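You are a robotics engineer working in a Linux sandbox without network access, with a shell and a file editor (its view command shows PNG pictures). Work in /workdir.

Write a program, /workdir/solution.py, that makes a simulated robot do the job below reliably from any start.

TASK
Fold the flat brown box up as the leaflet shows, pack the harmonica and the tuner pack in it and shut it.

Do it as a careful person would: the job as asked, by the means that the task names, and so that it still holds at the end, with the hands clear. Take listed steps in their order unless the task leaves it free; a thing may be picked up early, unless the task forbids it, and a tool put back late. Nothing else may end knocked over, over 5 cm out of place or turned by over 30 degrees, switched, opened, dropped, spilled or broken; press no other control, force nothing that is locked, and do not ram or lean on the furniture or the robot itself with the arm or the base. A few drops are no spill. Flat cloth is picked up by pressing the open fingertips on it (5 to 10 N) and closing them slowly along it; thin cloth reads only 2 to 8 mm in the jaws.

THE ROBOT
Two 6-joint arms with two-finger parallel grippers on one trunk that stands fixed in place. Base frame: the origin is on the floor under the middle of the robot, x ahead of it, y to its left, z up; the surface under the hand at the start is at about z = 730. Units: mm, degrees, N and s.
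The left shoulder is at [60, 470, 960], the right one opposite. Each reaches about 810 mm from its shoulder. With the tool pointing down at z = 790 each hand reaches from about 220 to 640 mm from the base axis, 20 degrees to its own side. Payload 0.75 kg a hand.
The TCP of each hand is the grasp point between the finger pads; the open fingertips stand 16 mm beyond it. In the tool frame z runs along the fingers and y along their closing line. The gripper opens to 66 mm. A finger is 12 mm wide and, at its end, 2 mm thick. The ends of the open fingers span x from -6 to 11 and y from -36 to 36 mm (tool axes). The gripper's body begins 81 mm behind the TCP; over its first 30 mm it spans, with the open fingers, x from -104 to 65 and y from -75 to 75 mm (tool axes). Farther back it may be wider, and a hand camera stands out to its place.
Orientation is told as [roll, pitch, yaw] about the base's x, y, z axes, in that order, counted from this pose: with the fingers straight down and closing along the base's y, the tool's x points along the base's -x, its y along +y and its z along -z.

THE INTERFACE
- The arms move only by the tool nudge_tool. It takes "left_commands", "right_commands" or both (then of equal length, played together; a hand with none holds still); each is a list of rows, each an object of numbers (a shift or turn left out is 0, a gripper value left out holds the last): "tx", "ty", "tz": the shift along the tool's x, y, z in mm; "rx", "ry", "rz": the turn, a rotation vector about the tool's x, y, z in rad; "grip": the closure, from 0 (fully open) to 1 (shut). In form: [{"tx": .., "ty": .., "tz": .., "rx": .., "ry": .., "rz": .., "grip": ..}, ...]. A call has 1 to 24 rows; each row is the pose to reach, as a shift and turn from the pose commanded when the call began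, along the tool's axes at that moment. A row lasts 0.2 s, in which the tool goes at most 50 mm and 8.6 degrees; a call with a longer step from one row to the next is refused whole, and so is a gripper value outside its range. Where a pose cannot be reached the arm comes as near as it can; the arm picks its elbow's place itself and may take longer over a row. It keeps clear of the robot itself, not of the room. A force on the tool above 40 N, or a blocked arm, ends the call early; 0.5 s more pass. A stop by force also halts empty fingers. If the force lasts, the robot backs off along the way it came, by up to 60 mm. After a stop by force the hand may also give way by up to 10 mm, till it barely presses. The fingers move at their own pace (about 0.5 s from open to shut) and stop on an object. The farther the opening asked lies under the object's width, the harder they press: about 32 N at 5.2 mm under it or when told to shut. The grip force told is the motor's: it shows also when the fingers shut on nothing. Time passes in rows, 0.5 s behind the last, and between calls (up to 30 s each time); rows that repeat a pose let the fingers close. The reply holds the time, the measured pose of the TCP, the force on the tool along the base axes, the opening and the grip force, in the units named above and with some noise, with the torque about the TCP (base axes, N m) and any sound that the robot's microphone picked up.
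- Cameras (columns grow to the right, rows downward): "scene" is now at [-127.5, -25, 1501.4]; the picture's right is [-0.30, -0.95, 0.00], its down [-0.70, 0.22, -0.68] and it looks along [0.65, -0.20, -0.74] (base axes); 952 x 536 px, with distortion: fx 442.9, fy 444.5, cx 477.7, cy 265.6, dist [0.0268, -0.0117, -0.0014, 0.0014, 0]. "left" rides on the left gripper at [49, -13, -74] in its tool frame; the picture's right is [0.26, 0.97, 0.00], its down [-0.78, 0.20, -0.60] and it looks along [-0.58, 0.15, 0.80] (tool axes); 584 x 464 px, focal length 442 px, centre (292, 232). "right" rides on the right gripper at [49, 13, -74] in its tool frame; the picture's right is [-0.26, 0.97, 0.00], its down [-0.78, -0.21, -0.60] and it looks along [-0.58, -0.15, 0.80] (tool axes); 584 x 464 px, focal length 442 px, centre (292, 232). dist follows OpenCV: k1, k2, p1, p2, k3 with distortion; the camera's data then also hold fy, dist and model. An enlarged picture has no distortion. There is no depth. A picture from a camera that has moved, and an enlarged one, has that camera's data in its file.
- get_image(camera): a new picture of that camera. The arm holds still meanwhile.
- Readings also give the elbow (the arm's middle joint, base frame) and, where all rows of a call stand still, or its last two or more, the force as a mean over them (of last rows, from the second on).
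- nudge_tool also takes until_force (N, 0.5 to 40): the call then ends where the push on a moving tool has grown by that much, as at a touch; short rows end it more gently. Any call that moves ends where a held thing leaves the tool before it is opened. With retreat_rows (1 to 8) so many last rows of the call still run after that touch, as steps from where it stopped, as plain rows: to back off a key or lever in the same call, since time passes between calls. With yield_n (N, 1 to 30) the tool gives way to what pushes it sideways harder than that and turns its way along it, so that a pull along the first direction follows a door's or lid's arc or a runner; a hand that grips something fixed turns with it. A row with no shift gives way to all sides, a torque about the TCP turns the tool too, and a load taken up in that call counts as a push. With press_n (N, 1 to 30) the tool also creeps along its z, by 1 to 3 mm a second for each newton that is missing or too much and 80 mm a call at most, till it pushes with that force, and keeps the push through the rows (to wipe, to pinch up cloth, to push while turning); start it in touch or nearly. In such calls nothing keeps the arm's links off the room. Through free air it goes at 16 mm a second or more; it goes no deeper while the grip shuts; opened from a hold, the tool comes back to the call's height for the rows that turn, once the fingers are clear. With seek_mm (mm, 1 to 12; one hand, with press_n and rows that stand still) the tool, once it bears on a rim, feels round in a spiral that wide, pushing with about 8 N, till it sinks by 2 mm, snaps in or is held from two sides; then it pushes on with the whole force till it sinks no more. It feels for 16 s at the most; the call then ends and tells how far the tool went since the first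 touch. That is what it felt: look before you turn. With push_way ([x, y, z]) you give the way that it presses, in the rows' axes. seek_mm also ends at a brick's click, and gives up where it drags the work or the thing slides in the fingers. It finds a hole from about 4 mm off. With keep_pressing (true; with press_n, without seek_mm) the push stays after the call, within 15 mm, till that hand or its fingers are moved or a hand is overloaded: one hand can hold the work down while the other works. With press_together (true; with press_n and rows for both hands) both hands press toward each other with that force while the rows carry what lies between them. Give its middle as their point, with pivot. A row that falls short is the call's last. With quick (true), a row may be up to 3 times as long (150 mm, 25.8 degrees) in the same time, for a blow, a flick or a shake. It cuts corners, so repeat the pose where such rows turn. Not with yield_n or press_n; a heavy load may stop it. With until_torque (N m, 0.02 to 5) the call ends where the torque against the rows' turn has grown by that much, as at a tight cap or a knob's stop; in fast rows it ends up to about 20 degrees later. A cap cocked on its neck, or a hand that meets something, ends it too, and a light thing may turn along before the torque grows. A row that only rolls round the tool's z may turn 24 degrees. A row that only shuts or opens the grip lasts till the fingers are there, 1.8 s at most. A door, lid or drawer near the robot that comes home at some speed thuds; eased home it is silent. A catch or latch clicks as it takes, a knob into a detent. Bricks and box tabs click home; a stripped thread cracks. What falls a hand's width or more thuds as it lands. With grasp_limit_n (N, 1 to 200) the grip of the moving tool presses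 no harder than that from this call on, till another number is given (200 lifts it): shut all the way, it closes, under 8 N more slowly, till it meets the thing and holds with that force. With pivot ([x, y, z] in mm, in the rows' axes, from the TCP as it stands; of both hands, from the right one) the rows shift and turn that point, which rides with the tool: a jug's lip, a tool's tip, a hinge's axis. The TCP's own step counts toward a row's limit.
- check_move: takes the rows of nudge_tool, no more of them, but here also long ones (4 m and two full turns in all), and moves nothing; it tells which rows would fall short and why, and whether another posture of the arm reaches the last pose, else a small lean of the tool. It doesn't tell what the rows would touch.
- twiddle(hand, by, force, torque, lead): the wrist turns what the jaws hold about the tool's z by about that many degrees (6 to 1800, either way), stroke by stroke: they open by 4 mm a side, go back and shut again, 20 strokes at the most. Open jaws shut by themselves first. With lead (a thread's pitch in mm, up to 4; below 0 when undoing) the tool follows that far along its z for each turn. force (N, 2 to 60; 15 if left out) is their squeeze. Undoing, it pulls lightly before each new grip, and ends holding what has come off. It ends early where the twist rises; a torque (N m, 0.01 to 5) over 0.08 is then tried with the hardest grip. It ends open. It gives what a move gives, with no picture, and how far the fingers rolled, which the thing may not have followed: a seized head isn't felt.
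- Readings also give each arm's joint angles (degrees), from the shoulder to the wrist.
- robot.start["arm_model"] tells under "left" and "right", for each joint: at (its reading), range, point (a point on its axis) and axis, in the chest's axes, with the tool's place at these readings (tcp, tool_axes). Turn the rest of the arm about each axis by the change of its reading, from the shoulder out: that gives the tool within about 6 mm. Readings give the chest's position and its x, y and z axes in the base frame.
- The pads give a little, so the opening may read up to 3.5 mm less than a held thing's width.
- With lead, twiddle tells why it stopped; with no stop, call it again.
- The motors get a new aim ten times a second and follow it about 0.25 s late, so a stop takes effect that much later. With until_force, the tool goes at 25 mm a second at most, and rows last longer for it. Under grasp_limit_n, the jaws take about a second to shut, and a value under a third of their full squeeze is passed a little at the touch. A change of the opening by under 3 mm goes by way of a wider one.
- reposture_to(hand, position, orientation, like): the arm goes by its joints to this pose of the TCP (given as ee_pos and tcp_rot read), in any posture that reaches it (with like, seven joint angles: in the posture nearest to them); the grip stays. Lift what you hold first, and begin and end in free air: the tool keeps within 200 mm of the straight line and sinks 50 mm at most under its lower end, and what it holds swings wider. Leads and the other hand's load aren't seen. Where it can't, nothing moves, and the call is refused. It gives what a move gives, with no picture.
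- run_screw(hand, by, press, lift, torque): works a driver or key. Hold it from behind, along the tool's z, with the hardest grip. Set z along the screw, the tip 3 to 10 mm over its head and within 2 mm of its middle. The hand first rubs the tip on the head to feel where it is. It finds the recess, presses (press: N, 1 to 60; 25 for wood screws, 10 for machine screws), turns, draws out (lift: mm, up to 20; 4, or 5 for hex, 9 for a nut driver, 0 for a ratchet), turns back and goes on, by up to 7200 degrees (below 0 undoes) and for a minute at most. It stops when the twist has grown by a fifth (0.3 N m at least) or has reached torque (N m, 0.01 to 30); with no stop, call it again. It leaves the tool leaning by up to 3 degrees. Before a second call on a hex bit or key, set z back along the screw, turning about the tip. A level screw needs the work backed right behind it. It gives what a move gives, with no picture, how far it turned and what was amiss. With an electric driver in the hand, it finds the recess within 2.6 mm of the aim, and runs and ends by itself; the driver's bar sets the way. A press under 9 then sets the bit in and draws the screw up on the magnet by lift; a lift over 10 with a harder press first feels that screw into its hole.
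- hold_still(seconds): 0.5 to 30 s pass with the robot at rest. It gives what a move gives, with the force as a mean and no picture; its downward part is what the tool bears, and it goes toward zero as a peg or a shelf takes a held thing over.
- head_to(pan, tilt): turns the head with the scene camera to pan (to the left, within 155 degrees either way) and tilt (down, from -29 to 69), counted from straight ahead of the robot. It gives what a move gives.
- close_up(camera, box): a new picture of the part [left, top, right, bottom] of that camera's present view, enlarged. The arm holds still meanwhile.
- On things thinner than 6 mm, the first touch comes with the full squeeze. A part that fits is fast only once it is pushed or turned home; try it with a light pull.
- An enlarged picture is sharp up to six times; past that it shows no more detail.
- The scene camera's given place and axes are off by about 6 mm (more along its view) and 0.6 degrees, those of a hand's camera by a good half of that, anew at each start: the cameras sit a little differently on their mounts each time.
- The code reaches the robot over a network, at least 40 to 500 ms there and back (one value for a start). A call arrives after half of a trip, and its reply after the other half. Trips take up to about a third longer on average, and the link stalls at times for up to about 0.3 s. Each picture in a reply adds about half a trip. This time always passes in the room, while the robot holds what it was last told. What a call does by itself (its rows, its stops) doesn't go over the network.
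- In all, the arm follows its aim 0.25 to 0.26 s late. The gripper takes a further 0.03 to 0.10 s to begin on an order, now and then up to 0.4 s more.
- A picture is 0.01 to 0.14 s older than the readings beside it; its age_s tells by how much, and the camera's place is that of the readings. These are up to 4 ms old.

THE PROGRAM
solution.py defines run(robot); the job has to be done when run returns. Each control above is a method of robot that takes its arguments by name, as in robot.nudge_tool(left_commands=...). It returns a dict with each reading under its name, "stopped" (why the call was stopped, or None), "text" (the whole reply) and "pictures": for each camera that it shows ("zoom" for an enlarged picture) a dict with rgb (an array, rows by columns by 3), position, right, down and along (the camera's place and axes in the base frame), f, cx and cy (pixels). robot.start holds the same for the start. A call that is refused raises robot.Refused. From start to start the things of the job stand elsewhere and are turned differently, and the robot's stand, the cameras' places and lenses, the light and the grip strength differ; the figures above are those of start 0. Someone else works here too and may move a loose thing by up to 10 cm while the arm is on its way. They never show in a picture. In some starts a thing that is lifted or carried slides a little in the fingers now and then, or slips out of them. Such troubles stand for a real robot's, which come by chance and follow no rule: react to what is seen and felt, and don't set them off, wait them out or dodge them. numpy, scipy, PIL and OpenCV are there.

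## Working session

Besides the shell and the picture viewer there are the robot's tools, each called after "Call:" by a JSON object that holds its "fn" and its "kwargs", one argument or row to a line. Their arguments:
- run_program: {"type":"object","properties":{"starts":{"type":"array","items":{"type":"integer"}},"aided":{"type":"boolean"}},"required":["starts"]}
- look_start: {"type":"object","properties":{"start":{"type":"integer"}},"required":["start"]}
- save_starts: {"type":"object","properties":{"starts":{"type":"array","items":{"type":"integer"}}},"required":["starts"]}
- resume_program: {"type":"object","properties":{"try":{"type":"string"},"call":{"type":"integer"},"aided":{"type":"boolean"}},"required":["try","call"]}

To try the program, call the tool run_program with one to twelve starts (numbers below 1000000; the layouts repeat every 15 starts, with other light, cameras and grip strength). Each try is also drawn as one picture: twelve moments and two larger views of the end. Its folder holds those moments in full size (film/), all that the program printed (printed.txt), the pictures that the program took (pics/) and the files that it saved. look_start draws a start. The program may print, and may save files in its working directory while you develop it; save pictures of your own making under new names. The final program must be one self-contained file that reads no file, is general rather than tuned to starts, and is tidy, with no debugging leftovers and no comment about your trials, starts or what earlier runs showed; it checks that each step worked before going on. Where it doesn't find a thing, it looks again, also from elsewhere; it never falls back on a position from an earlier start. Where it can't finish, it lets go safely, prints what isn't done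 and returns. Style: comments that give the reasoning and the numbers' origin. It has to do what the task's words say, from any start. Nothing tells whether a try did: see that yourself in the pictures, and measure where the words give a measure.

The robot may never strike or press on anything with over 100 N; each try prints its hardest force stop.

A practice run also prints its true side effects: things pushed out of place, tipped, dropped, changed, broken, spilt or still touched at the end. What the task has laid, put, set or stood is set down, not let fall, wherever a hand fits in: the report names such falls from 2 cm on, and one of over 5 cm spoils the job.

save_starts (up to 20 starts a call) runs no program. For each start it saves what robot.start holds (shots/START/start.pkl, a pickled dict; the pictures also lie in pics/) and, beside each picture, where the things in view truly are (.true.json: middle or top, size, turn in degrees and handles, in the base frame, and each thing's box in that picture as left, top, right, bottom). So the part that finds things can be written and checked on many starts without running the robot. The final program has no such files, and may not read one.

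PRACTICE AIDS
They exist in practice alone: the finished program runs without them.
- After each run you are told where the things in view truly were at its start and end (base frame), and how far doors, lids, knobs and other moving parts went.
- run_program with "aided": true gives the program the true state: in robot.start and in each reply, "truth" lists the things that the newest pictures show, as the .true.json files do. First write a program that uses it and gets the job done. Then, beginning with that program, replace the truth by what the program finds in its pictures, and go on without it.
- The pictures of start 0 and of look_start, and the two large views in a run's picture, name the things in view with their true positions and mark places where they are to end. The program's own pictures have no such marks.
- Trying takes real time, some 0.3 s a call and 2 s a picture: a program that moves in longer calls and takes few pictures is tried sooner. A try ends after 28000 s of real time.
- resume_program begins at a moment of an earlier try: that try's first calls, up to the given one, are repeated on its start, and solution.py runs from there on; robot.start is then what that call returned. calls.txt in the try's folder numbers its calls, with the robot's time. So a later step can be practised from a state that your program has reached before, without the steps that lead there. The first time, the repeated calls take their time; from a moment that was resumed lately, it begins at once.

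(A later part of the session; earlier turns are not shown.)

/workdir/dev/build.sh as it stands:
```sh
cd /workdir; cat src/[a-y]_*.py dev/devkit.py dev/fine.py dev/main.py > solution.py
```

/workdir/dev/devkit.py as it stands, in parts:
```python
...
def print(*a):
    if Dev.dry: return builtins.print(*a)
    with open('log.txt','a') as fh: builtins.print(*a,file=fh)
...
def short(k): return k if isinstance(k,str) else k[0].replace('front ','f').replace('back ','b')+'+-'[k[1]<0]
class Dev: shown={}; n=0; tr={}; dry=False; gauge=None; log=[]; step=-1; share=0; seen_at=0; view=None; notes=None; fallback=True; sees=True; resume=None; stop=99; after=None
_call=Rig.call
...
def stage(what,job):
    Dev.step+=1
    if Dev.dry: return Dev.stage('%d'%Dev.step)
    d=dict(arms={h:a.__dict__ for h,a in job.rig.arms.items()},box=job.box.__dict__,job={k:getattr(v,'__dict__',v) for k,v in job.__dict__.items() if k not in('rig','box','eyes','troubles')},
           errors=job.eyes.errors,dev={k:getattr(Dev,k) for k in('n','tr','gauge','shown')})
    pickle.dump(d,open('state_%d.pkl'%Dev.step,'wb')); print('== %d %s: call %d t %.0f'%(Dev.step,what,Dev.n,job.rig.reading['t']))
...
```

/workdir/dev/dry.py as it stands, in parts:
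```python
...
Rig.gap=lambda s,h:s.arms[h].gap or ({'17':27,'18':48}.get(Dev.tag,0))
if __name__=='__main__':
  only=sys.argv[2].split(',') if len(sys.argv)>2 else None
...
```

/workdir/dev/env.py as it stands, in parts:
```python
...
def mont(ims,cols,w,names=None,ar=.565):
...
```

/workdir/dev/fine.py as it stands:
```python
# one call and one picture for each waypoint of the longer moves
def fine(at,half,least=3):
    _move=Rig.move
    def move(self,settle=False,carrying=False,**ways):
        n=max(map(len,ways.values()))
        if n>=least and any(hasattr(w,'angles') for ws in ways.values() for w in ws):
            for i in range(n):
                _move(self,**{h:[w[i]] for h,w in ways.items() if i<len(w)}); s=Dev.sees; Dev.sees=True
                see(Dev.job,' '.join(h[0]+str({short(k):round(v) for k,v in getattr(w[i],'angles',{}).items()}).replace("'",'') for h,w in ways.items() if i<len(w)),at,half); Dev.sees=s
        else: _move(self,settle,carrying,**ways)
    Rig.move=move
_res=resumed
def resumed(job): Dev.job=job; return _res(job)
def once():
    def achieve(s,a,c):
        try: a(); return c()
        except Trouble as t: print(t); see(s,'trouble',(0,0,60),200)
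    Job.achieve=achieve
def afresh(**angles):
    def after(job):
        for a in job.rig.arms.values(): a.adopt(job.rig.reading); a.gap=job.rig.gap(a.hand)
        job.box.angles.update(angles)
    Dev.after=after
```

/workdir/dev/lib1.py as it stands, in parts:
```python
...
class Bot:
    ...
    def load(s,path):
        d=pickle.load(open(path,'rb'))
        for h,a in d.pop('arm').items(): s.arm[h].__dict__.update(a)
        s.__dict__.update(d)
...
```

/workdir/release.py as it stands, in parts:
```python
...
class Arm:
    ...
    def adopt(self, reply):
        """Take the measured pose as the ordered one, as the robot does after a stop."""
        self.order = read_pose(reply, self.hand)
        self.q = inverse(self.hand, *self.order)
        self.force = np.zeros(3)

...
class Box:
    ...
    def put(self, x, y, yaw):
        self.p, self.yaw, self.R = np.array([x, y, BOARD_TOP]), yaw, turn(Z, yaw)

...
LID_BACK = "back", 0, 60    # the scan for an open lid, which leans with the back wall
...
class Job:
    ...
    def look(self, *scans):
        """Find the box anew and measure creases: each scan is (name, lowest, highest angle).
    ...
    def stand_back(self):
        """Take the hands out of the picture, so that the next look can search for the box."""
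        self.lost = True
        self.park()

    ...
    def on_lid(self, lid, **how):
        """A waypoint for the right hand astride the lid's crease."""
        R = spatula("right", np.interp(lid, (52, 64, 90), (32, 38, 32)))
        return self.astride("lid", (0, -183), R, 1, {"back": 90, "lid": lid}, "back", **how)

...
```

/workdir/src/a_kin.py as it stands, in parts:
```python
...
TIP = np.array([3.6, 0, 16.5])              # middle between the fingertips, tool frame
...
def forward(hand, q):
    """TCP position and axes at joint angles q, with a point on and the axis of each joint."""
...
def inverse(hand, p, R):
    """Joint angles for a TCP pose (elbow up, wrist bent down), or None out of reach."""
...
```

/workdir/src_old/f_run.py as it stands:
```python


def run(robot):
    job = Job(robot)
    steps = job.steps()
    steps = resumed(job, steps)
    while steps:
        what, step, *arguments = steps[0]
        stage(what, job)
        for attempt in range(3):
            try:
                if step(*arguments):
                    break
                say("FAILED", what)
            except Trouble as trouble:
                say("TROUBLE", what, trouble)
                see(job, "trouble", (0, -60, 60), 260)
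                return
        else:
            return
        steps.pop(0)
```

View /workdir/pics/m.png

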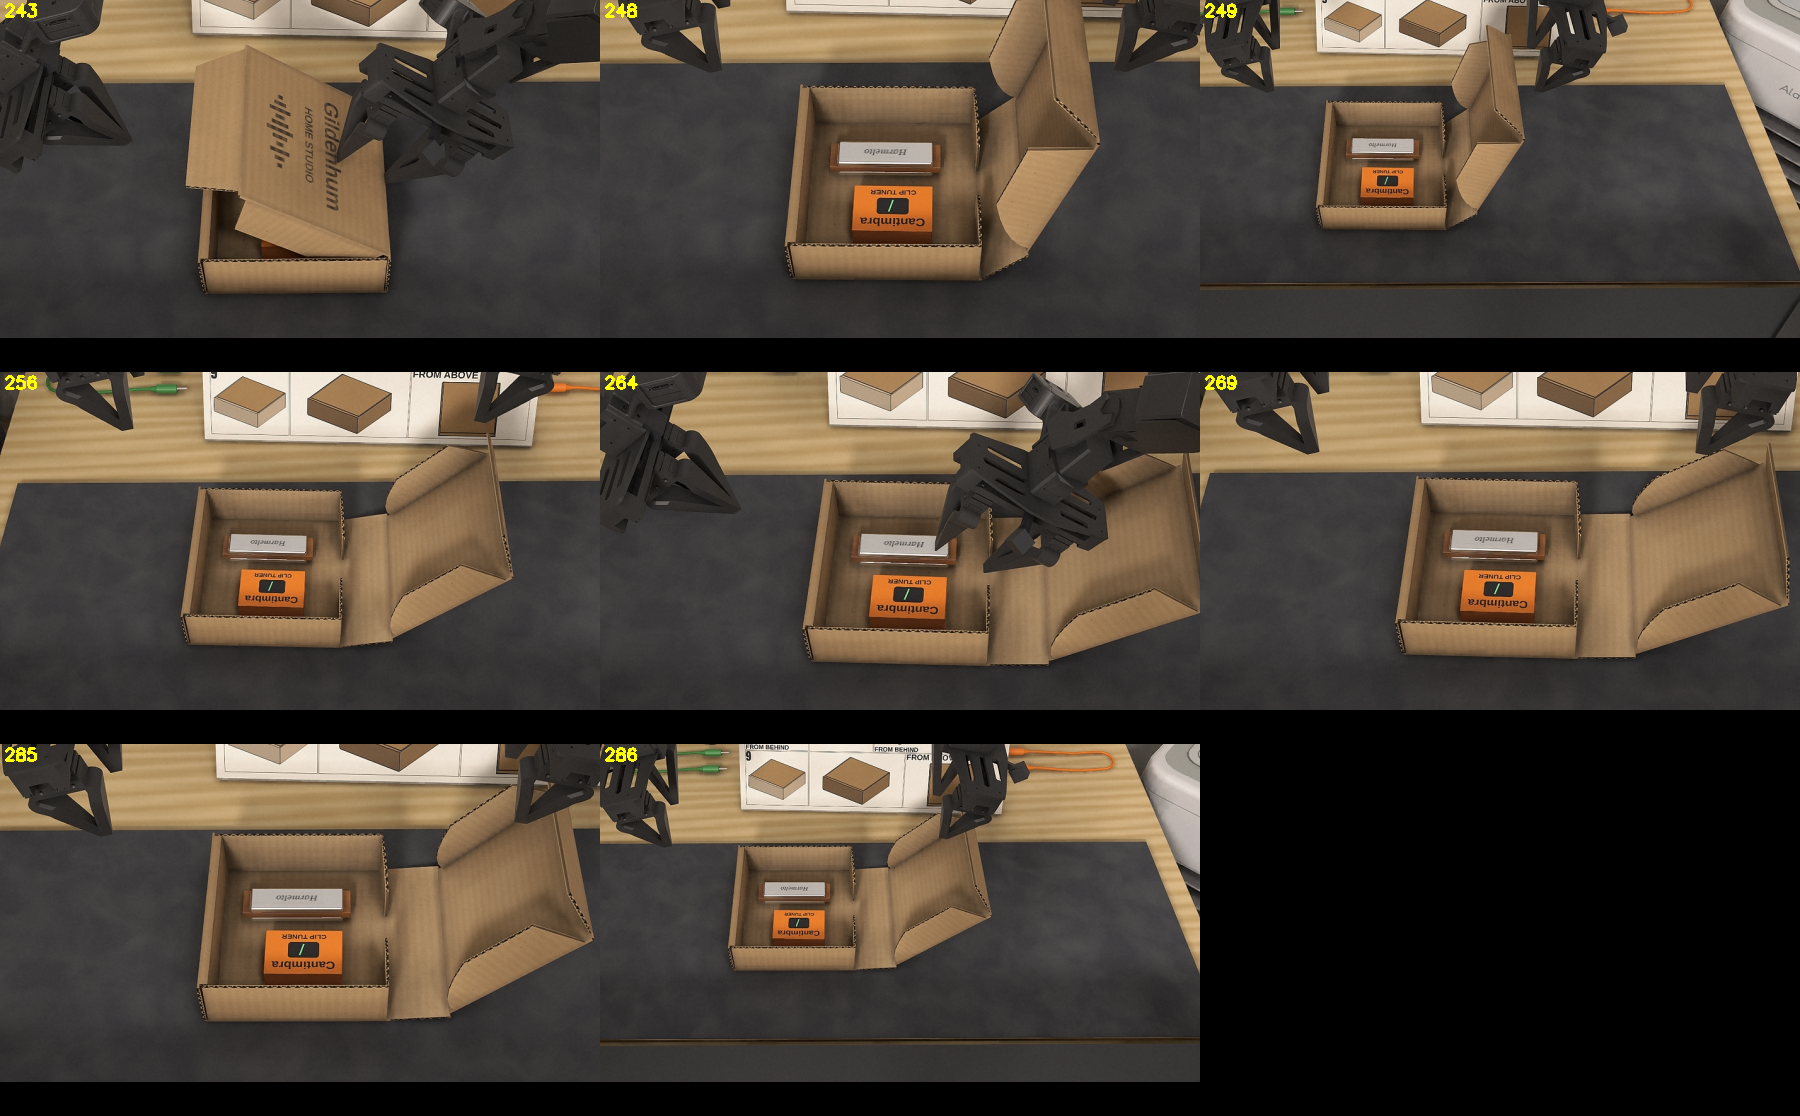

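```bash
cd /workdir && cp solution.py release_073.py && sed -i 's/^    Dev.step+=1$/    Dev.step+=1\n    if Dev.step>=Dev.sees_from: Dev.sees=True/; s/stop=99; after=None/stop=99; after=None; sees_from=99/' dev/devkit.py && cat > dev/main.py <<'E'
Dev.sees=False; Dev.fallback=False; Dev.sees_from=19
E
sh dev/build.sh; tail -30 dev/devkit.py; cat src/b_motion.py
```

```text
    if Dev.fallback:
        if e is not None and (np.abs(e[:2]).max()>2.5 or abs(e[2])>1.3): print('   POSE FROM TRUTH'); box.put(*(true_pose()+Dev.gauge))
        box.angles.update({n:a for n,a in bad.items() if box.angles[n] or abs(a)>10 or n in [s[0] for s in scans]})
    if r: raise r
Job.look=look
def checked_item(job,name,place):
    if Dev.dry: t=Dev.T[name]; Dev.items.pop(name[:5],0); return np.r_[t['centre'][:2],t['yaw']]
    record('item',name=name,board=(job.board.p,job.board.yaw))
    if name not in Dev.tr: print(' %d item'%Dev.n,name,place); return place
    k,t=Dev.tr[name]; true=np.r_[t['centre'][:2],t['yaw']]+Dev.gauge
    e=None if place is None else np.r_[place[:2]-true[:2],(place[2]-true[2]+90)%180-90]
    print(' %d item'%Dev.n,name,Dev.view.camera,'err',e,'res',np.array(sorted(f[0] for f in Dev.notes)[:3]),'in box',job.box.R.T@(np.r_[true[:2],t['centre'][2]]-job.box.p),t['yaw'],t['tilt'],'' if k==Dev.n else 'old')
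    return true if Dev.fallback and k==Dev.n and (e is None or np.abs(e).max()>6) else place
def stage(what,job):
    Dev.step+=1
    if Dev.step>=Dev.sees_from: Dev.sees=True
    if Dev.dry: return Dev.stage('%d'%Dev.step)
    d=dict(arms={h:a.__dict__ for h,a in job.rig.arms.items()},box=job.box.__dict__,job={k:getattr(v,'__dict__',v) for k,v in job.__dict__.items() if k not in('rig','box','eyes','troubles')},
           errors=job.eyes.errors,dev={k:getattr(Dev,k) for k in('n','tr','gauge','shown')})
    pickle.dump(d,open('state_%d.pkl'%Dev.step,'wb')); print('== %d %s: call %d t %.0f'%(Dev.step,what,Dev.n,job.rig.reading['t']))
def resumed(job):
    if Dev.resume is None: Dev.step=Dev.dry-1; return itertools.islice(job.steps(),int(Dev.dry),Dev.stop)
    run,k=Dev.resume; d=pickle.load(open('/workdir/runs/%s/state_%d.pkl'%(run,k),'rb')); job.box.__dict__.update(d['box']); job.__dict__.update(d['job'])
    job.board=Box(0,0,0); job.board.__dict__.update(d['job']['board']); job.eyes.errors=d['errors']; job.eyes.board=job.board
    for h,a in d['arms'].items(): job.rig.arms[h].__dict__.update(a)
    d['dev']['n']+=Dev.n
    for kk,v in d['dev'].items(): setattr(Dev,kk,v)
    Dev.step=k-1
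    if Dev.after: Dev.after(job)
    return itertools.islice(job.steps(),k,Dev.stop)
# Each joint acts as a spring behind a band of dry friction. Both were measured from the
# readings: how far a joint trails its order when moving, and how it yields to a push.
TRAIL = np.array([0.08, 0.85, 0.25, 0.18, 0.15, 0.18])      # degrees
STIFFNESS = np.array([1.2, 4.8, 3.7, 1.2, 1.8, 0.3])        # N m per degree
FAST, SLOW = 40.0, 10.0                                     # mm per row of 0.2 s


class Way:
    """A waypoint: fingertip place and tool axes in the base frame, the opening (None keeps
    it), the force the tool is to exert there, the pace to it and rows to rest there."""

    def __init__(self, p, R, gap=None, force=(0, 0, 0), pace=FAST, rest=0):
        self.p, self.R, self.force = np.array(p, float), R, np.array(force, float)
        self.gap, self.pace, self.rest = gap, pace, rest


class Arm:
    """Turns true fingertip poses into orders for one soft, miscalibrated arm."""

    def __init__(self, hand, reply):
        self.hand = hand
        self.offset = np.zeros(6)       # true joint angles minus read ones
        self.height = 0.0               # how far the fingertips are above where those put them
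        self.sag = np.zeros(6)          # what the order has to lead the reading by, at rest
        self.heading = np.zeros(6)      # which side of its friction band each joint is on
        self.gap = OPEN
        self.adopt(reply)

    def adopt(self, reply):
        """Take the measured pose as the ordered one, as the robot does after a stop."""
        self.order = read_pose(reply, self.hand)
        self.q = inverse(self.hand, *self.order)
        self.force = np.zeros(3)

    def tip(self, q=None):
        p, R = forward(self.hand, (self.q if q is None else q) + self.offset)[:2]
        return p + R @ TIP + self.height * Z, R

    def solve(self, p, R):
        """The readings of the joints at which the fingertips truly have this pose."""
        q = inverse(self.hand, p - R @ TIP - self.height * Z, R)
        if q is None:
            raise Trouble("a place is out of the %s hand's reach" % self.hand)
        return q - self.offset

    def plan(self, ways):
        """One (joints, opening, force) for each row along the waypoints."""
        rows, (p, R), force, gap, ways = [], self.tip(), self.force, self.gap, list(ways)
        while ways:
            w = ways.pop(0)
            ends = np.array([self.solve(p, R), self.solve(w.p, w.R)])
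            if np.ptp(ends[:, 5]) > 110:        # the shortest turn may lead over the wrist's stop
                ways[:0] = [Way((p + w.p) / 2, self.tip(ends.mean(0))[1], pace=w.pace), w]
                continue
            spun, to_gap = rotvec(R.T @ w.R), gap if w.gap is None else w.gap
            n = int(np.ceil(max(1, np.linalg.norm(w.p - p) / w.pace, np.degrees(np.linalg.norm(spun)) / 7.5,
                                np.linalg.norm(w.force - force) / 6) - 1e-6))
            rows += [(self.solve(p + (w.p - p) * f, R @ Rotation.from_rotvec(spun * f).as_matrix()),
                      gap + (to_gap - gap) * f, force + (w.force - force) * f)
                     for f in list(np.arange(1, n + 1) / n) + [1.0] * w.rest]
            p, R, force, gap = w.p, w.R, w.force, to_gap
        return rows

    def advance(self, q, gap, force):
        """The order that brings the joints to q while the fingertip exerts the force."""
        self.heading = np.clip(self.heading + (q - self.q) / 0.1, -1, 1)
        self.q, self.gap, self.force = q, gap, force
        p, R, points, axes = forward(self.hand, q)
        torque = np.cross(axes, p + R @ TIP - points) @ force / 1000
        return forward(self.hand, q + self.sag + TRAIL * self.heading + torque / STIFFNESS)[:2] + (gap,)


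class Rig:
    """The robot with both arms."""

    def __init__(self, robot):
        self.robot, self.reading, self.sounds = robot, robot.start, ""
        self.arms = {hand: Arm(hand, robot.start) for hand in HANDS}

    def call(self, name, **arguments):
        reply = getattr(self.robot, name)(**arguments)
        if "left_ee_pos" in reply:
            self.reading = reply
        self.sounds += " ".join(line for line in reply["text"].split("\n") if "heard" in line)
        return reply

    def joints(self, hand):
        return inverse(hand, *read_pose(self.reading, hand))

    def tip(self, hand):
        """Where the fingertips truly are."""
        return self.arms[hand].tip(self.joints(hand))

    def gap(self, hand):
        return self.reading[hand + "_finger_gap"]

    def move(self, settle=False, carrying=False, **ways):
        """Play the waypoints given for each hand together. With settle the hands end in
        free air, and what they fall short by there is added to later orders."""
        plans = {hand: self.arms[hand].plan(w) for hand, w in ways.items() if w}
        rows = [{hand: self.arms[hand].advance(*plan[min(i, len(plan) - 1)]) for hand, plan in plans.items()}
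                for i in range(max(map(len, plans.values())))]
        stops = 0
        while rows:
            rows = self.divided(rows)
            still = {hand: (*arm.order, arm.gap) for hand, arm in self.arms.items()}
            stop = self.send(rows[:24])
            if not stop:
                rows = rows[24:]
                continue
            # The robot takes card that slides between the open fingers for a lost load. As a stop
            # also takes the push off a hand that stands still, that hand gets its order again.
            row, stops = re.search(r"row (\d+).*held thing left", stop), stops + 1
            if row and not carrying and stops < 8:
                rows = [{**still, **later} for later in rows[int(row.group(1)) - 1:]]
                continue
            for arm in self.arms.values():
                arm.adopt(self.reading)
            raise Trouble(stop)
        for hand in plans if settle else ():
            arm = self.arms[hand]
            if np.linalg.norm(self.tip(hand)[0] - arm.tip()[0]) > 25 and arm.tip()[0][2] < BOARD_TOP + 180:
                raise Trouble("something is in the %s hand's way" % hand)
            arm.sag = arm.sag + 0.8 * (arm.q - self.joints(hand))

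    def divided(self, rows):
        """The rows with steps put in where one would exceed the 50 mm or 8.6 degrees allowed."""
        last, out = {hand: self.arms[hand].order for hand in rows[0]}, []
        for new in rows:
            shift = {hand: new[hand][0] - last[hand][0] for hand in new}
            spun = {hand: rotvec(last[hand][1].T @ new[hand][1]) for hand in new}
            n = 1 + int(max(max(np.linalg.norm(shift[hand]) / 49, np.degrees(np.linalg.norm(spun[hand])) / 8.4)
                            for hand in new))
            out += [{hand: (last[hand][0] + shift[hand] * f,
                            last[hand][1] @ Rotation.from_rotvec(spun[hand] * f).as_matrix(), new[hand][2])
                     for hand in new} for f in np.arange(1, n + 1) / n]
            last = new
        return out

    def send(self, rows):
        """One call of the robot; returns why it was stopped, if it was."""
        commands = {}
        for hand in rows[0]:
            p0, R0 = self.arms[hand].order
            commands[hand + "_commands"] = [
                dict(zip(("tx", "ty", "tz", "rx", "ry", "rz", "grip"),
                         map(float, np.r_[R0.T @ (p - p0), rotvec(R0.T @ R), np.clip(1 - gap / OPEN, 0, 1)])))
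                for p, R, gap in (row[hand] for row in rows)]
        reply = self.call("nudge_tool", **commands)
        for hand, arm in self.arms.items():
            arm.order = read_pose(reply, hand) if reply["stopped"] else rows[-1].get(hand, arm.order)[:2]
        return reply["stopped"]
```

Call:
{"fn": "run_program", "kwargs": {
  "starts": [102],
  "aided": true
}}

```text
start 102: the program ran to its end; ended at 503 s after 228 calls; force stops 1, the hardest at 40 N; side effects: none; picture: runs/074_start102/film.png
truly, at the start (base frame, mm): flat brown box middle [395.0, 1.0, 739.0], turned 180.0 degrees; harmonica middle [347.0, 319.0, 748.0], turned 97.0 degrees; flat brown box inside top [395.0, -1.0, 741.0], turned 180.0 degrees; tuner pack middle [315.0, -486.0, 749.0], turned 62.0 degrees; flat brown box right front ear middle [282.0, 108.0, 739.0], turned to -0.0 degrees (shut 90.0, open 0.0); flat brown box wall top middle [395.0, 139.0, 739.0], turned to -0.0 degrees (shut 90.0, open 0.0); flat brown box front wall middle [395.0, 109.0, 739.0], turned to -0.0 degrees (shut 90.0, open 0.0); flat brown box inner wall middle [395.0, 168.0, 739.0], turned to -0.0 degrees (shut 90.0, open 0.0); flat brown box lid flap middle [395.0, -309.0, 739.0], turned to 0.0 degrees (shut 90.0, open 0.0); flat brown box lid middle [395.0, -211.0, 739.0], turned to 0.0 degrees (shut 90.0, open 0.0); flat brown box left lid wing middle [497.0, -214.0, 739.0], turned to 0.0 degrees (shut 90.0, open 0.0); flat brown box right lid wing middle [292.0, -214.0, 739.0], turned to 0.0 degrees (shut 90.0, open 0.0); flat brown box right side middle [282.0, 1.0, 739.0], turned to -0.0 degrees (shut 90.0, open 0.0); flat brown box back wall middle [395.0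, -108.0, 739.0], turned to -0.0 degrees (shut 90.0, open 0.0); flat brown box left front ear middle [508.0, 108.0, 739.0], turned to -0.0 degrees (shut 90.0, open 0.0); flat brown box left back ear middle [508.0, -107.0, 739.0], turned to 0.0 degrees (shut 90.0, open 0.0)
truly, at the end (base frame, mm): flat brown box middle [390.0, 23.0, 739.0], turned -179.0 degrees; harmonica middle [424.0, 23.0, 751.0], turned 90.0 degrees; flat brown box wall top middle [389.0, 101.0, 793.0], turned to 85.4 degrees (shut 90.0, open 0.0); flat brown box front wall middle [389.0, 104.0, 766.0], turned to 89.5 degrees (shut 90.0, open 0.0); flat brown box inner wall middle [389.0, 97.0, 767.0], turned to 93.8 degrees (shut 90.0, open 0.0); flat brown box lid flap middle [389.0, 93.0, 764.0], turned to 85.1 degrees (shut 90.0, open 0.0); flat brown box right front ear middle [332.0, 100.0, 766.0], turned to 89.6 degrees (shut 90.0, open 0.0); flat brown box back wall middle [391.0, -60.0, 766.0], turned to 87.8 degrees (shut 90.0, open 0.0); flat brown box lid middle [390.0, 15.0, 789.0], turned to 94.7 degrees (shut 90.0, open 0.0); flat brown box right back ear middle [334.0, -57.0, 766.0], turned to 89.5 degrees (shut 90.0, open 0.0); black work board middle [395.0, -77.0, 734.0], turned -90.0 degrees; flat brown box left lid wing middle [470.0, 19.0, 769.0], turned to 95.8 degrees (shut 90.0, open 0.0); flat brown box left side middle [476.0, 24.0, 766.0], turned to 91.3 degrees (shut 90.0, open 0.0); flat brown box right lid wing middle [309.0, 17.0, 769.0], turned to 94.4 degrees (shut 90.0, open 0.0); flat brown box right side middle [303.0, 21.0, 766.0], turned to 90.5 degrees (shut 90.0, open 0.0); box leaflet middle [726.0, -85.0, 863.0], turned -92.0 degrees
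truly, parts that move: flat brown box right front ear turns from 90 (shut) to 0 (open) degrees: -0 at the start, -49.5 to 158.2 on the way, 89.6 at the end; flat brown box wall top turns from 90 (shut) to 0 (open) degrees: -0 at the start, -0 to 97.2 on the way, 85.4 at the end; flat brown box front wall turns from 90 (shut) to 0 (open) degrees: -0 at the start, -0 to 90.5 on the way, 89.5 at the end; flat brown box inner wall turns from 90 (shut) to 0 (open) degrees: -0 at the start, -0.1 to 105.8 on the way, 93.8 at the end; flat brown box lid flap turns from 90 (shut) to 0 (open) degrees: 0 at the start, -11.7 to 126.8 on the way, 85.1 at the end; flat brown box lid turns from 90 (shut) to 0 (open) degrees: 0 at the start, -3.5 to 94.7 on the way, 94.7 at the end; flat brown box left lid wing turns from 90 (shut) to 0 (open) degrees: 0 at the start, 0 to 166.4 on the way, 95.8 at the end; flat brown box right lid wing turns from 90 (shut) to 0 (open) degrees: 0 at the start, 0 to 164.6 on the way, 94.4 at the end
```

```bash
cd /workdir; cut -c1-200 runs/074_start102/log.txt | grep -vE "skim" | sed -n '1,400p' | grep -E "^==|force|STOP|Trouble|FAILED|bear|calib|WRONG|^  [0-9]"
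```

```text
== 0 find the blank: call 2 t 1
calibrated: gauge [-4.5 -8.3 -0.5] heights [1.4 2.5] board (np.float64(0.4), np.float64(0.0))
== 1 slide it to the board's edge: call 20 t 29
STOP 23 stopped in row 4 (right hand): the force on the tool passed its limit at 40 N (the readings are from after the stop); the commanded pose is now the me
Trouble: stopped in row 4 (right hand): the force on the tool passed its limit at 40 N (the readings are from after the stop); the commanded pose is now the measured one
  24 trouble: L[-112 166  3] e[0 0 0] F[0 0 1] g0 R[-104 -307  4] e[0 0 0] F[-2 -1 1] g0 | [0. 0. 0.] 0 
FAILED
== 2 start a side's crease: call 43 t 61
   force 45 right [-3. -9. 33.]
== 3 fold the near side up: call 50 t 78
   bear right 23 [-4. -4. 24.]
 58 look 0.96 moved [1.5 0.9] err [-0.3 -0.1 -0. ] side-=90 | fear- -26, side- 91, bear- -26 
== 4 fold the far side up: call 58 t 118
 64 look 0.96 moved [-4.1  1.7] err [-0.5  0.4  0.1] side+=88 | fear+ -16, bear+ -15, side+ 88 
== 5 fold the far front ear in: call 64 t 154
== 6 fold the near front ear in: call 72 t 173
== 7 raise the front wall: call 80 t 192
   bear right 15 [-3. -3. 19.]
== 8 roll the front wall over and lock it: call 92 t 217
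== 9 fold the far back ear in: call 109 t 246
   bear left 21 [ 2. -3. 25.]
 122 look 0.91 moved [-1.7 -1.1] err [-0.3  0.3  0.2] bear+=87 | top 85, inner 95, bear+ 88, side+ 91 
== 10 fold the near back ear in: call 122 t 272
 131 look 0.86 moved [0.6 1.5] err [ 0.3 -0.1  0.1] bear-=89 | bear- 89 
== 11 raise the back wall: call 131 t 292
   bear left 19 [ 1. -0. 27.]
== 12 bend the far wing: call 145 t 326
== 13 bend the near wing: call 150 t 339
== 14 bend the flap: call 155 t 353
== 15 fold the far wing in: call 160 t 366
== 16 fold the near wing in: call 167 t 384
== 17 pack the harmonica: call 174 t 400
== 18 pack the tuner pack: call 187 t 430
== 19 shut the lid: call 199 t 454
  210 under lid: L[-11 88 15] e[-1 1 -6] F[0 0 -1] g0 R[-19 -252  29] e[1 1 1] F[-2 0 2] g66 | [-0.3  0.7  0.1] 0 
  212 lid over: L[-10 88 15] e[0 1 -6] F[-1 0 0] g0 R[-22 53 166] e[-2 -3 -7] F[-3 -4 1] g66 | [0.7 0.7 0.7] 0 lid 52, back 90
 216 look 0.80 moved [-0.2 -0.3] err [ 0.5 -0.6 -0. ] lid=61 flap=50 | lid 61, bear+ 90 
  219 flap in: L[-11 58 96] e[-1 -2 -2] F[-3 6 1] g0 R[2 -63 60] e[1 -1 -4] F[-2 -4 5] g54 | [ 0.5 -0.6 -0. ] 0 flap 124, lid 64
  221 lid 77: L[-13 61 58] e[-3 -6 0] F[0 6 -1] g0 R[2 -61 49] e[2 -2 0] F[-7 -9 10] g59 | [-0.5 -0.6 -0. ] 0 flap 127, lid 78, back 88
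  223 left off: L[-11 56 90] e[-1 1 -3] F[-4 3 1] g0 R[-1 -62 37] e[-1 -3 -7] F[-1 -2 5] g59 | [-0.5 -1.6  0.3] 0 flap 85, lid 95
  225 lid 90: L[-11 56 53] e[-1 1 -5] F[1 -1 2] g0 R[-1 -61 37] e[-1 -3 -8] F[1 3 -1] g59 | [-0.5 -1.6  0.3] 0 
```

```bash
cd /workdir && cat src/a_kin.py | sed -n '1,140p'; cat > /tmp/t.py <<'E'
import sys; sys.argv=['x']
exec(open('/workdir/dev/dry.py').read().split("if __name__")[0])
import pickle
class R: start=pickle.load(open('/workdir/shots/12/start.pkl','rb'))
Dev.T={'flat brown box':dict(centre=[417,34],yaw=180)}
job=Job(R())
for bx in ((417,26),(390,15),(380,120),(421,25),(380,-40)):
  job.box.put(*bx,0)
  for lid in (56,61,70,79,85):
    w=job.on_lid(lid); q=inverse('right',w.p-w.R@TIP,w.R); p,Rr,pts,ax=forward('right',q)
    J=np.c_[np.cross(ax,p-pts)/1000,ax]  # 6 x 6
    Fi=np.linalg.inv(J)[:3]
    print(bx,lid,q.round(),np.linalg.norm(Fi,axis=0).round(1),pts[2].round(),pts[4].round())
E
python3 /tmp/t.py
```

```text
import re
from copy import deepcopy
from functools import partial

import cv2
import numpy as np
from scipy.ndimage import gaussian_filter1d, map_coordinates
from scipy.optimize import least_squares
from scipy.spatial.transform import Rotation

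# --------------------------------------------------------------------------- arms

HANDS = {"left": 1, "right": -1}            # the sign of each shoulder's y
X, Y, Z = np.eye(3)
DOWN = np.diag([-1.0, 1.0, -1.0])           # tool axes at roll = pitch = yaw = 0
FLANGE = np.array([[0, 0, 1.0], [0, 1, 0], [-1, 0, 0]])
# Link lengths as in robot.start["arm_model"].
UPPER_ARM, FOREARM, HAND = np.array([60.0, 0, 300]), 300.0, 199.8
TIP = np.array([3.6, 0, 16.5])              # middle between the fingertips, tool frame
OPEN = 66.0
REACH = 575.0       # shoulder to wrist; at 585 the shoulder joint is at its stop
PLATE = 180, 830    # x and z of the front edge of the plate that the arms stand on
# Corners of the rail, the camera and the bracket that stand out from a gripper, tool frame.
BODY = np.array([(x, y, z) for x in (-20, 20) for y in (-76, 76) for z in (-72, -100)]
                + [(65, y, -71) for y in (-26, 26)] + [(-110, y, -93) for y in (-22, 22)])


class Trouble(Exception):
    """A step cannot go on as planned."""


def turn(axis, degrees):
    return cv2.Rodrigues(np.radians(degrees) * np.asarray(axis, float))[0]


def rotvec(R):
    return Rotation.from_matrix(R).as_rotvec()


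def spin(i, radians):
    """Rotation about coordinate axis i; much quicker than the general form."""
    c, s, j, k = np.cos(radians), np.sin(radians), (i + 1) % 3, (i + 2) % 3
    R = np.eye(3)
    R[j, j], R[k, k], R[k, j], R[j, k] = c, c, s, -s
    return R


def shoulder(hand):
    return np.array([60.1, 470.0 * HANDS[hand] - 0.1, 960.0])


def forward(hand, q):
    """TCP position and axes at joint angles q, with a point on and the axis of each joint."""
    s, q = -HANDS[hand], np.radians(q)
    p, R, points, axes = shoulder(hand), np.eye(3), [], []
    chain = ((2, s, q[0], 0 * X), (1, 1, q[1], UPPER_ARM), (1, 1, q[2] - np.pi / 2, FOREARM * X),
             (0, s, q[3], 0 * X), (1, 1, q[4], 0 * X), (0, s, q[5], HAND * X))
    for i, sign, angle, link in chain:
        points.append(p)
        axes.append(R[:, i] * sign)
        R = R @ spin(i, angle * sign)
        p = p + R @ link
    return p, R @ FLANGE, np.array(points), np.array(axes)


def inverse(hand, p, R):
    """Joint angles for a TCP pose (elbow up, wrist bent down), or None out of reach."""
    s, w = -HANDS[hand], p - HAND * R[:, 2] - shoulder(hand)
    waist, d, upper = np.arctan2(w[1], w[0]), np.linalg.norm(w), np.linalg.norm(UPPER_ARM)
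    if d >= upper + FOREARM:
        return None
    up = np.arctan2(np.hypot(w[0], w[1]), w[2]) - np.arccos((upper**2 + d**2 - FOREARM**2) / (2 * upper * d))
    bend = np.pi - np.arccos((upper**2 + FOREARM**2 - d**2) / (2 * upper * FOREARM))
    lift = up - np.arctan2(UPPER_ARM[0], UPPER_ARM[2])
    M = (spin(2, waist) @ spin(1, up + bend - np.pi / 2)).T @ R @ FLANGE.T
    return np.degrees([s * waist, lift, up + bend - lift, s * np.arctan2(M[1, 0], -M[2, 0]),
                       np.arccos(np.clip(M[0, 0], -1, 1)), s * np.arctan2(M[0, 1], M[0, 2])])


def aim(fingers, closing):
    """Tool axes with the fingers along one direction and the closing line nearest another."""
    z = np.asarray(fingers, float) / np.linalg.norm(fingers)
    y = np.asarray(closing, float) - z * (z @ closing)
    y /= np.linalg.norm(y)
    return np.stack([np.cross(y, z), y, z], 1)


def leaning(hand, tilt, closing=None):
    """Fingers down, tilted along y away from the hand's shoulder. By default they close
    along x, with the bulky camera bracket on the upper side."""
    s, t = HANDS[hand], np.radians(tilt)
    return aim([0, -s * np.sin(t), -np.cos(t)], s * X if closing is None else closing)


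def spatula(hand, tilt, yaw=0.0):
    """Leaning with one finger under the other: the lower one (its tool y has the sign of
    HANDS[hand]) is a ramp that slides under a panel. The camera bracket points away from
    the robot; the other way round the wrist's roll would be at its stop."""
    s, t = HANDS[hand], np.radians(tilt)
    return turn(Z, s * yaw) @ leaning(hand, tilt, np.array([0, np.cos(t), -s * np.sin(t)]))


def read_pose(reply, hand):
    R = Rotation.from_euler("xyz", reply[hand + "_tcp_rot"], degrees=True).as_matrix() @ DOWN
    return np.array(reply[hand + "_ee_pos"], float), R
Traceback (most recent call last):
  File "/tmp/t.py", line 6, in <module>
    job=Job(R())
  File "<string>", line 106, in jinit
  File "<string>", line 877, in __init__
AttributeError: 'R' object has no attribute 'Refused'
```

```bash
cd /workdir && sed -i "s/^class R: start/class R: Refused=KeyError; start/" /tmp/t.py && python3 /tmp/t.py
```

```text
(417, 26) 56 [41. 38. 87. 42. 39. 11.] [2.1 3.4 5.4 2.9 2.8 4.2] [ 235. -318. 1159.] [ 421. -157.  987.]
(417, 26) 61 [40. 39. 89. 48. 38.  5.] [2.1 3.3 5.3 3.3 2.6 4.6] [ 239. -319. 1157.] [ 421. -164.  975.]
(417, 26) 70 [40. 40. 88. 49. 37.  4.] [2.1 3.4 5.3 3.5 2.6 4.7] [ 241. -316. 1152.] [ 421. -163.  967.]
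(417, 26) 79 [41. 41. 87. 45. 37.  8.] [2.1 3.4 5.4 3.3 2.7 4.5] [ 242. -311. 1148.] [ 421. -155.  965.]
(417, 26) 85 [42. 41. 86. 43. 37. 10.] [2.1 3.4 5.4 3.1 2.8 4.4] [ 242. -309. 1145.] [ 421. -151.  963.]
(390, 15) 56 [42. 34. 95. 45. 36.  8.] [2.2 3.3 4.9 3.4 2.7 4.6] [ 221. -324. 1176.] [ 394. -168.  987.]
(390, 15) 61 [41. 35. 97. 52. 34.  1.] [2.2 3.3 4.9 3.9 2.4 5. ] [ 225. -325. 1173.] [ 394. -175.  975.]
(390, 15) 70 [42. 36. 96. 54. 34. -1.] [2.2 3.3 4.9 4.  2.4 5.2] [ 227. -321. 1169.] [ 394. -174.  967.]
(390, 15) 79 [42. 37. 95. 49. 34.  4.] [2.2 3.3 4.9 3.8 2.5 5. ] [ 228. -317. 1165.] [ 394. -166.  965.]
(390, 15) 85 [43. 37. 94. 47. 34.  7.] [2.2 3.3 5.  3.7 2.6 4.9] [ 229. -314. 1162.] [ 394. -162.  963.]
(380, 120) 56 [52. 45. 73. 34. 39. 29.] [1.9 3.7 6.5 2.7 3.3 4. ] [ 219. -270. 1128.] [384. -63. 987.]
(380, 120) 61 [51. 45. 75. 39. 36. 24.] [1.9 3.6 6.3 3.3 3.1 4.5] [ 221. -271. 1128.] [384. -70. 975.]
(380, 120) 70 [51. 47. 75. 40. 36. 23.] [1.9 3.7 6.3 3.4 3.  4.7] [ 223. -268. 1123.] [384. -69. 967.]
(380, 120) 79 [52. 48. 73. 36. 37. 27.] [1.9 3.7 6.5 3.1 3.2 4.3] [ 223. -264. 1117.] [384. -61. 965.]
(380, 120) 85 [52. 49. 71. 33. 38. 29.] [1.9 3.8 6.6 2.9 3.3 4.1] [ 223. -261. 1113.] [384. -57. 963.]
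(421, 25) 56 [41. 38. 86. 42. 40. 11.] [2.1 3.4 5.4 2.8 2.8 4.1] [ 237. -318. 1158.] [ 425. -158.  987.]
(421, 25) 61 [40. 39. 88. 48. 38.  5.] [2.1 3.4 5.3 3.3 2.6 4.5] [ 241. -319. 1156.] [ 425. -165.  975.]
(421, 25) 70 [40. 40. 88. 49. 37.  4.] [2.1 3.4 5.3 3.4 2.6 4.6] [ 243. -316. 1151.] [ 425. -164.  967.]
(421, 25) 79 [41. 41. 86. 45. 37.  8.] [2.1 3.4 5.4 3.2 2.7 4.4] [ 244. -312. 1147.] [ 425. -156.  965.]
(421, 25) 85 [41. 42. 85. 42. 38. 10.] [2.1 3.4 5.5 3.  2.8 4.3] [ 244. -309. 1144.] [ 425. -152.  963.]
(380, -40) 56 [ 37.  28. 107.  51.  35.  -3.] [2.5 3.3 4.5 3.8 2.5 5. ] [ 214. -353. 1197.] [ 384. -223.  987.]
(380, -40) 61 [ 37.  29. 108.  59.  34. -11.] [2.5 3.3 4.4 4.3 2.3 5.3] [ 218. -353. 1194.] [ 384. -230.  975.]
(380, -40) 70 [ 37.  30. 108.  60.  33. -13.] [2.5 3.3 4.4 4.4 2.2 5.5] [ 222. -349. 1189.] [ 384. -229.  967.]
(380, -40) 79 [ 38.  31. 107.  56.  33.  -9.] [2.5 3.3 4.5 4.4 2.3 5.4] [ 223. -345. 1186.] [ 384. -221.  965.]
(380, -40) 85 [ 38.  32. 106.  54.  32.  -6.] [2.4 3.3 4.5 4.3 2.4 5.3] [ 224. -342. 1184.] [ 384. -217.  963.]
```

```bash
cd /workdir && cat dev/build.sh; grep -n "def once" -A12 -r dev/*.py | head -30; cat src/f_run.py; cat > dev/main.py <<'E'
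Dev.sees=True; Dev.fallback=False
Dev.resume=('074_start102',19); once()
def after(job):
    for h,a in job.rig.arms.items():
        a.adopt(job.rig.reading); a.order=forward(h,a.q+a.sag)[:2]
    job.stand_back(); job.look(LID_BACK)
Dev.after=after
E
sh dev/build.sh
```

```text
cd /workdir; cat src/[a-y]_*.py dev/devkit.py dev/fine.py dev/main.py > solution.py
dev/fine.py:14:def once():
dev/fine.py-15-    def achieve(s,a,c):
dev/fine.py-16-        try: a(); return c()
dev/fine.py-17-        except Trouble as t: print(t); see(s,'trouble',(0,0,60),200)
dev/fine.py-18-    Job.achieve=achieve
dev/fine.py-19-def afresh(**angles):
dev/fine.py-20-    def after(job):
dev/fine.py-21-        for a in job.rig.arms.values(): a.adopt(job.rig.reading); a.gap=job.rig.gap(a.hand)
dev/fine.py-22-        job.box.angles.update(angles)
dev/fine.py-23-    Dev.after=after


def run(robot):
    job = Job(robot)
    steps = resumed(job)
    for what, action, check in steps:
        stage(what, job)
        if not job.achieve(action, check):
            job.give_up()
            print("Not done: " + "; ".join([what] + [step[0] for step in steps]) + ".")
            return
    print("The box is folded, packed and shut.")
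```

Call:
{"fn": "resume_program", "kwargs": {
  "try": "073_start102",
  "call": 193,
  "aided": true
}}

```text
start 102: the program ran to its end; ended at 495 s after 29 calls; force stops 0; side effects: none; picture: runs/075_start102/film.png
truly, at the start (base frame, mm): flat brown box middle [395.0, 1.0, 739.0], turned 180.0 degrees; harmonica middle [347.0, 319.0, 748.0], turned 97.0 degrees; flat brown box inside top [395.0, -1.0, 741.0], turned 180.0 degrees; tuner pack middle [315.0, -486.0, 749.0], turned 62.0 degrees; flat brown box right front ear middle [282.0, 108.0, 739.0], turned to -0.0 degrees (shut 90.0, open 0.0); flat brown box wall top middle [395.0, 139.0, 739.0], turned to -0.0 degrees (shut 90.0, open 0.0); flat brown box front wall middle [395.0, 109.0, 739.0], turned to -0.0 degrees (shut 90.0, open 0.0); flat brown box inner wall middle [395.0, 168.0, 739.0], turned to -0.0 degrees (shut 90.0, open 0.0); flat brown box lid flap middle [395.0, -309.0, 739.0], turned to 0.0 degrees (shut 90.0, open 0.0); flat brown box lid middle [395.0, -211.0, 739.0], turned to 0.0 degrees (shut 90.0, open 0.0); flat brown box left lid wing middle [497.0, -214.0, 739.0], turned to 0.0 degrees (shut 90.0, open 0.0); flat brown box right lid wing middle [292.0, -214.0, 739.0], turned to 0.0 degrees (shut 90.0, open 0.0); flat brown box right side middle [282.0, 1.0, 739.0], turned to -0.0 degrees (shut 90.0, open 0.0); flat brown box back wall middle [395.0, -108.0, 739.0], turned to -0.0 degrees (shut 90.0, open 0.0); flat brown box left front ear middle [508.0, 108.0, 739.0], turned to -0.0 degrees (shut 90.0, open 0.0); flat brown box left back ear middle [508.0, -107.0, 739.0], turned to 0.0 degrees (shut 90.0, open 0.0)
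truly, at the end (base frame, mm): flat brown box middle [393.0, 16.0, 739.0], turned -180.0 degrees; harmonica middle [428.0, 20.0, 751.0], turned 90.0 degrees; flat brown box inside top [393.0, 14.0, 741.0], turned -180.0 degrees; tuner pack middle [365.0, 12.0, 752.0], turned 90.0 degrees; flat brown box lid flap middle [394.0, -120.0, 942.0], turned to 62.4 degrees (shut 90.0, open 0.0); flat brown box lid middle [394.0, -119.0, 853.0], turned to 28.9 degrees (shut 90.0, open 0.0); flat brown box left lid wing middle [473.0, -99.0, 861.0], turned to 96.9 degrees (shut 90.0, open 0.0); flat brown box right lid wing middle [314.0, -100.0, 861.0], turned to 94.9 degrees (shut 90.0, open 0.0); flat brown box wall top middle [393.0, 95.0, 793.0], turned to 86.8 degrees (shut 90.0, open 0.0); flat brown box front wall middle [393.0, 98.0, 766.0], turned to 89.5 degrees (shut 90.0, open 0.0); flat brown box inner wall middle [393.0, 91.0, 767.0], turned to 92.4 degrees (shut 90.0, open 0.0); flat brown box left front ear middle [450.0, 95.0, 766.0], turned to 89.6 degrees (shut 90.0, open 0.0); flat brown box right front ear middle [336.0, 94.0, 766.0], turned to 89.6 degrees (shut 90.0, open 0.0); flat brown box back wall middle [394.0, -83.0, 759.0], turned to 47.7 degrees (shut 90.0, open 0.0); flat brown box left back ear middle [451.0, -63.0, 766.0], turned to 87.6 degrees (shut 90.0, open 0.0); flat brown box right back ear middle [337.0, -62.0, 766.0], turned to 89.7 degrees (shut 90.0, open 0.0)
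truly, parts that move: flat brown box right front ear turns from 90 (shut) to 0 (open) degrees: -0 at the start, -47.2 to 158.7 on the way, 89.6 at the end; flat brown box wall top turns from 90 (shut) to 0 (open) degrees: -0 at the start, -0 to 97.2 on the way, 86.8 at the end; flat brown box front wall turns from 90 (shut) to 0 (open) degrees: -0 at the start, -0 to 90.5 on the way, 89.5 at the end; flat brown box inner wall turns from 90 (shut) to 0 (open) degrees: -0 at the start, -0.1 to 100.3 on the way, 92.4 at the end; flat brown box lid flap turns from 90 (shut) to 0 (open) degrees: 0 at the start, -8.8 to 117.1 on the way, 62.4 at the end; flat brown box lid turns from 90 (shut) to 0 (open) degrees: 0 at the start, -3.5 to 53.6 on the way, 28.9 at the end; flat brown box left lid wing turns from 90 (shut) to 0 (open) degrees: 0 at the start, 0 to 167.6 on the way, 96.9 at the end; flat brown box right lid wing turns from 90 (shut) to 0 (open) degrees: 0 at the start, 0 to 164.8 on the way, 94.9 at the end
```

```bash
cd /workdir; cut -c1-230 runs/075_start102/log.txt | grep -v skim; python3 - <<'E'
exec(open('/workdir/dev/env.py').read())
fs=sorted(glob.glob('runs/075_start102/pics/*.png'))
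mont([np.array(Image.open(f).convert('RGB')) for f in fs],3,600,[f[-12:] for f in fs],.62)
E
```

```text
 203 look 0.85 moved [ -0.1 -10.1] err [ 0.7  0.6 -0.1] back=2 | inner 92 
== 19 shut the lid: call 203 t 446
  214 under lid: L[-7 86 21] e[3 -1 0] F[-2 1 1] g0 R[-17 -251  28] e[3 1 1] F[-1 -1 2] g66 | [-0.3  1.6  0.3] 0 
  216 lid over: L[-7 86 21] e[3 -1 0] F[-1 1 1] g0 R[-21 57 172] e[-1 1 -2] F[-3 -4 2] g66 | [-0.3  1.6  0.3] 0 lid 52, back 90
 220 look 0.74 moved [1.2 0.2] err [ 0.8  0.8 -0.1] lid=54 flap=50 | flap 48, bear+ 91, bear- 92 
  223 flap in: L[-9 52 117] e[1 0 1] F[-1 7 3] g0 R[4 -60 70] e[5 2 6] F[-2 -4 11] g53 | [-0.2 -0.2 -0.1] 0 flap 117
   force 224 right [-14. -20.  30.]
  225 lid 77: L[-14 57 63] e[-4 -10  5] F[1 1 2] g0 R[6 -56 70] e[6 3 22] F[-14 -20 30] g57 | [-0.2 -1.2 -0.1] 0 flap 100, bear+ 111, bear- 112
the flap is caught on the front wall
  226 trouble: L[-14 57 63] e[-4 -10  5] F[1 1 2] g0 R[6 -56 70] e[6 3 22] F[-14 -20 30] g57 | [-1.2 -1.2 -0.1] 0 
Not done: shut the lid.
```

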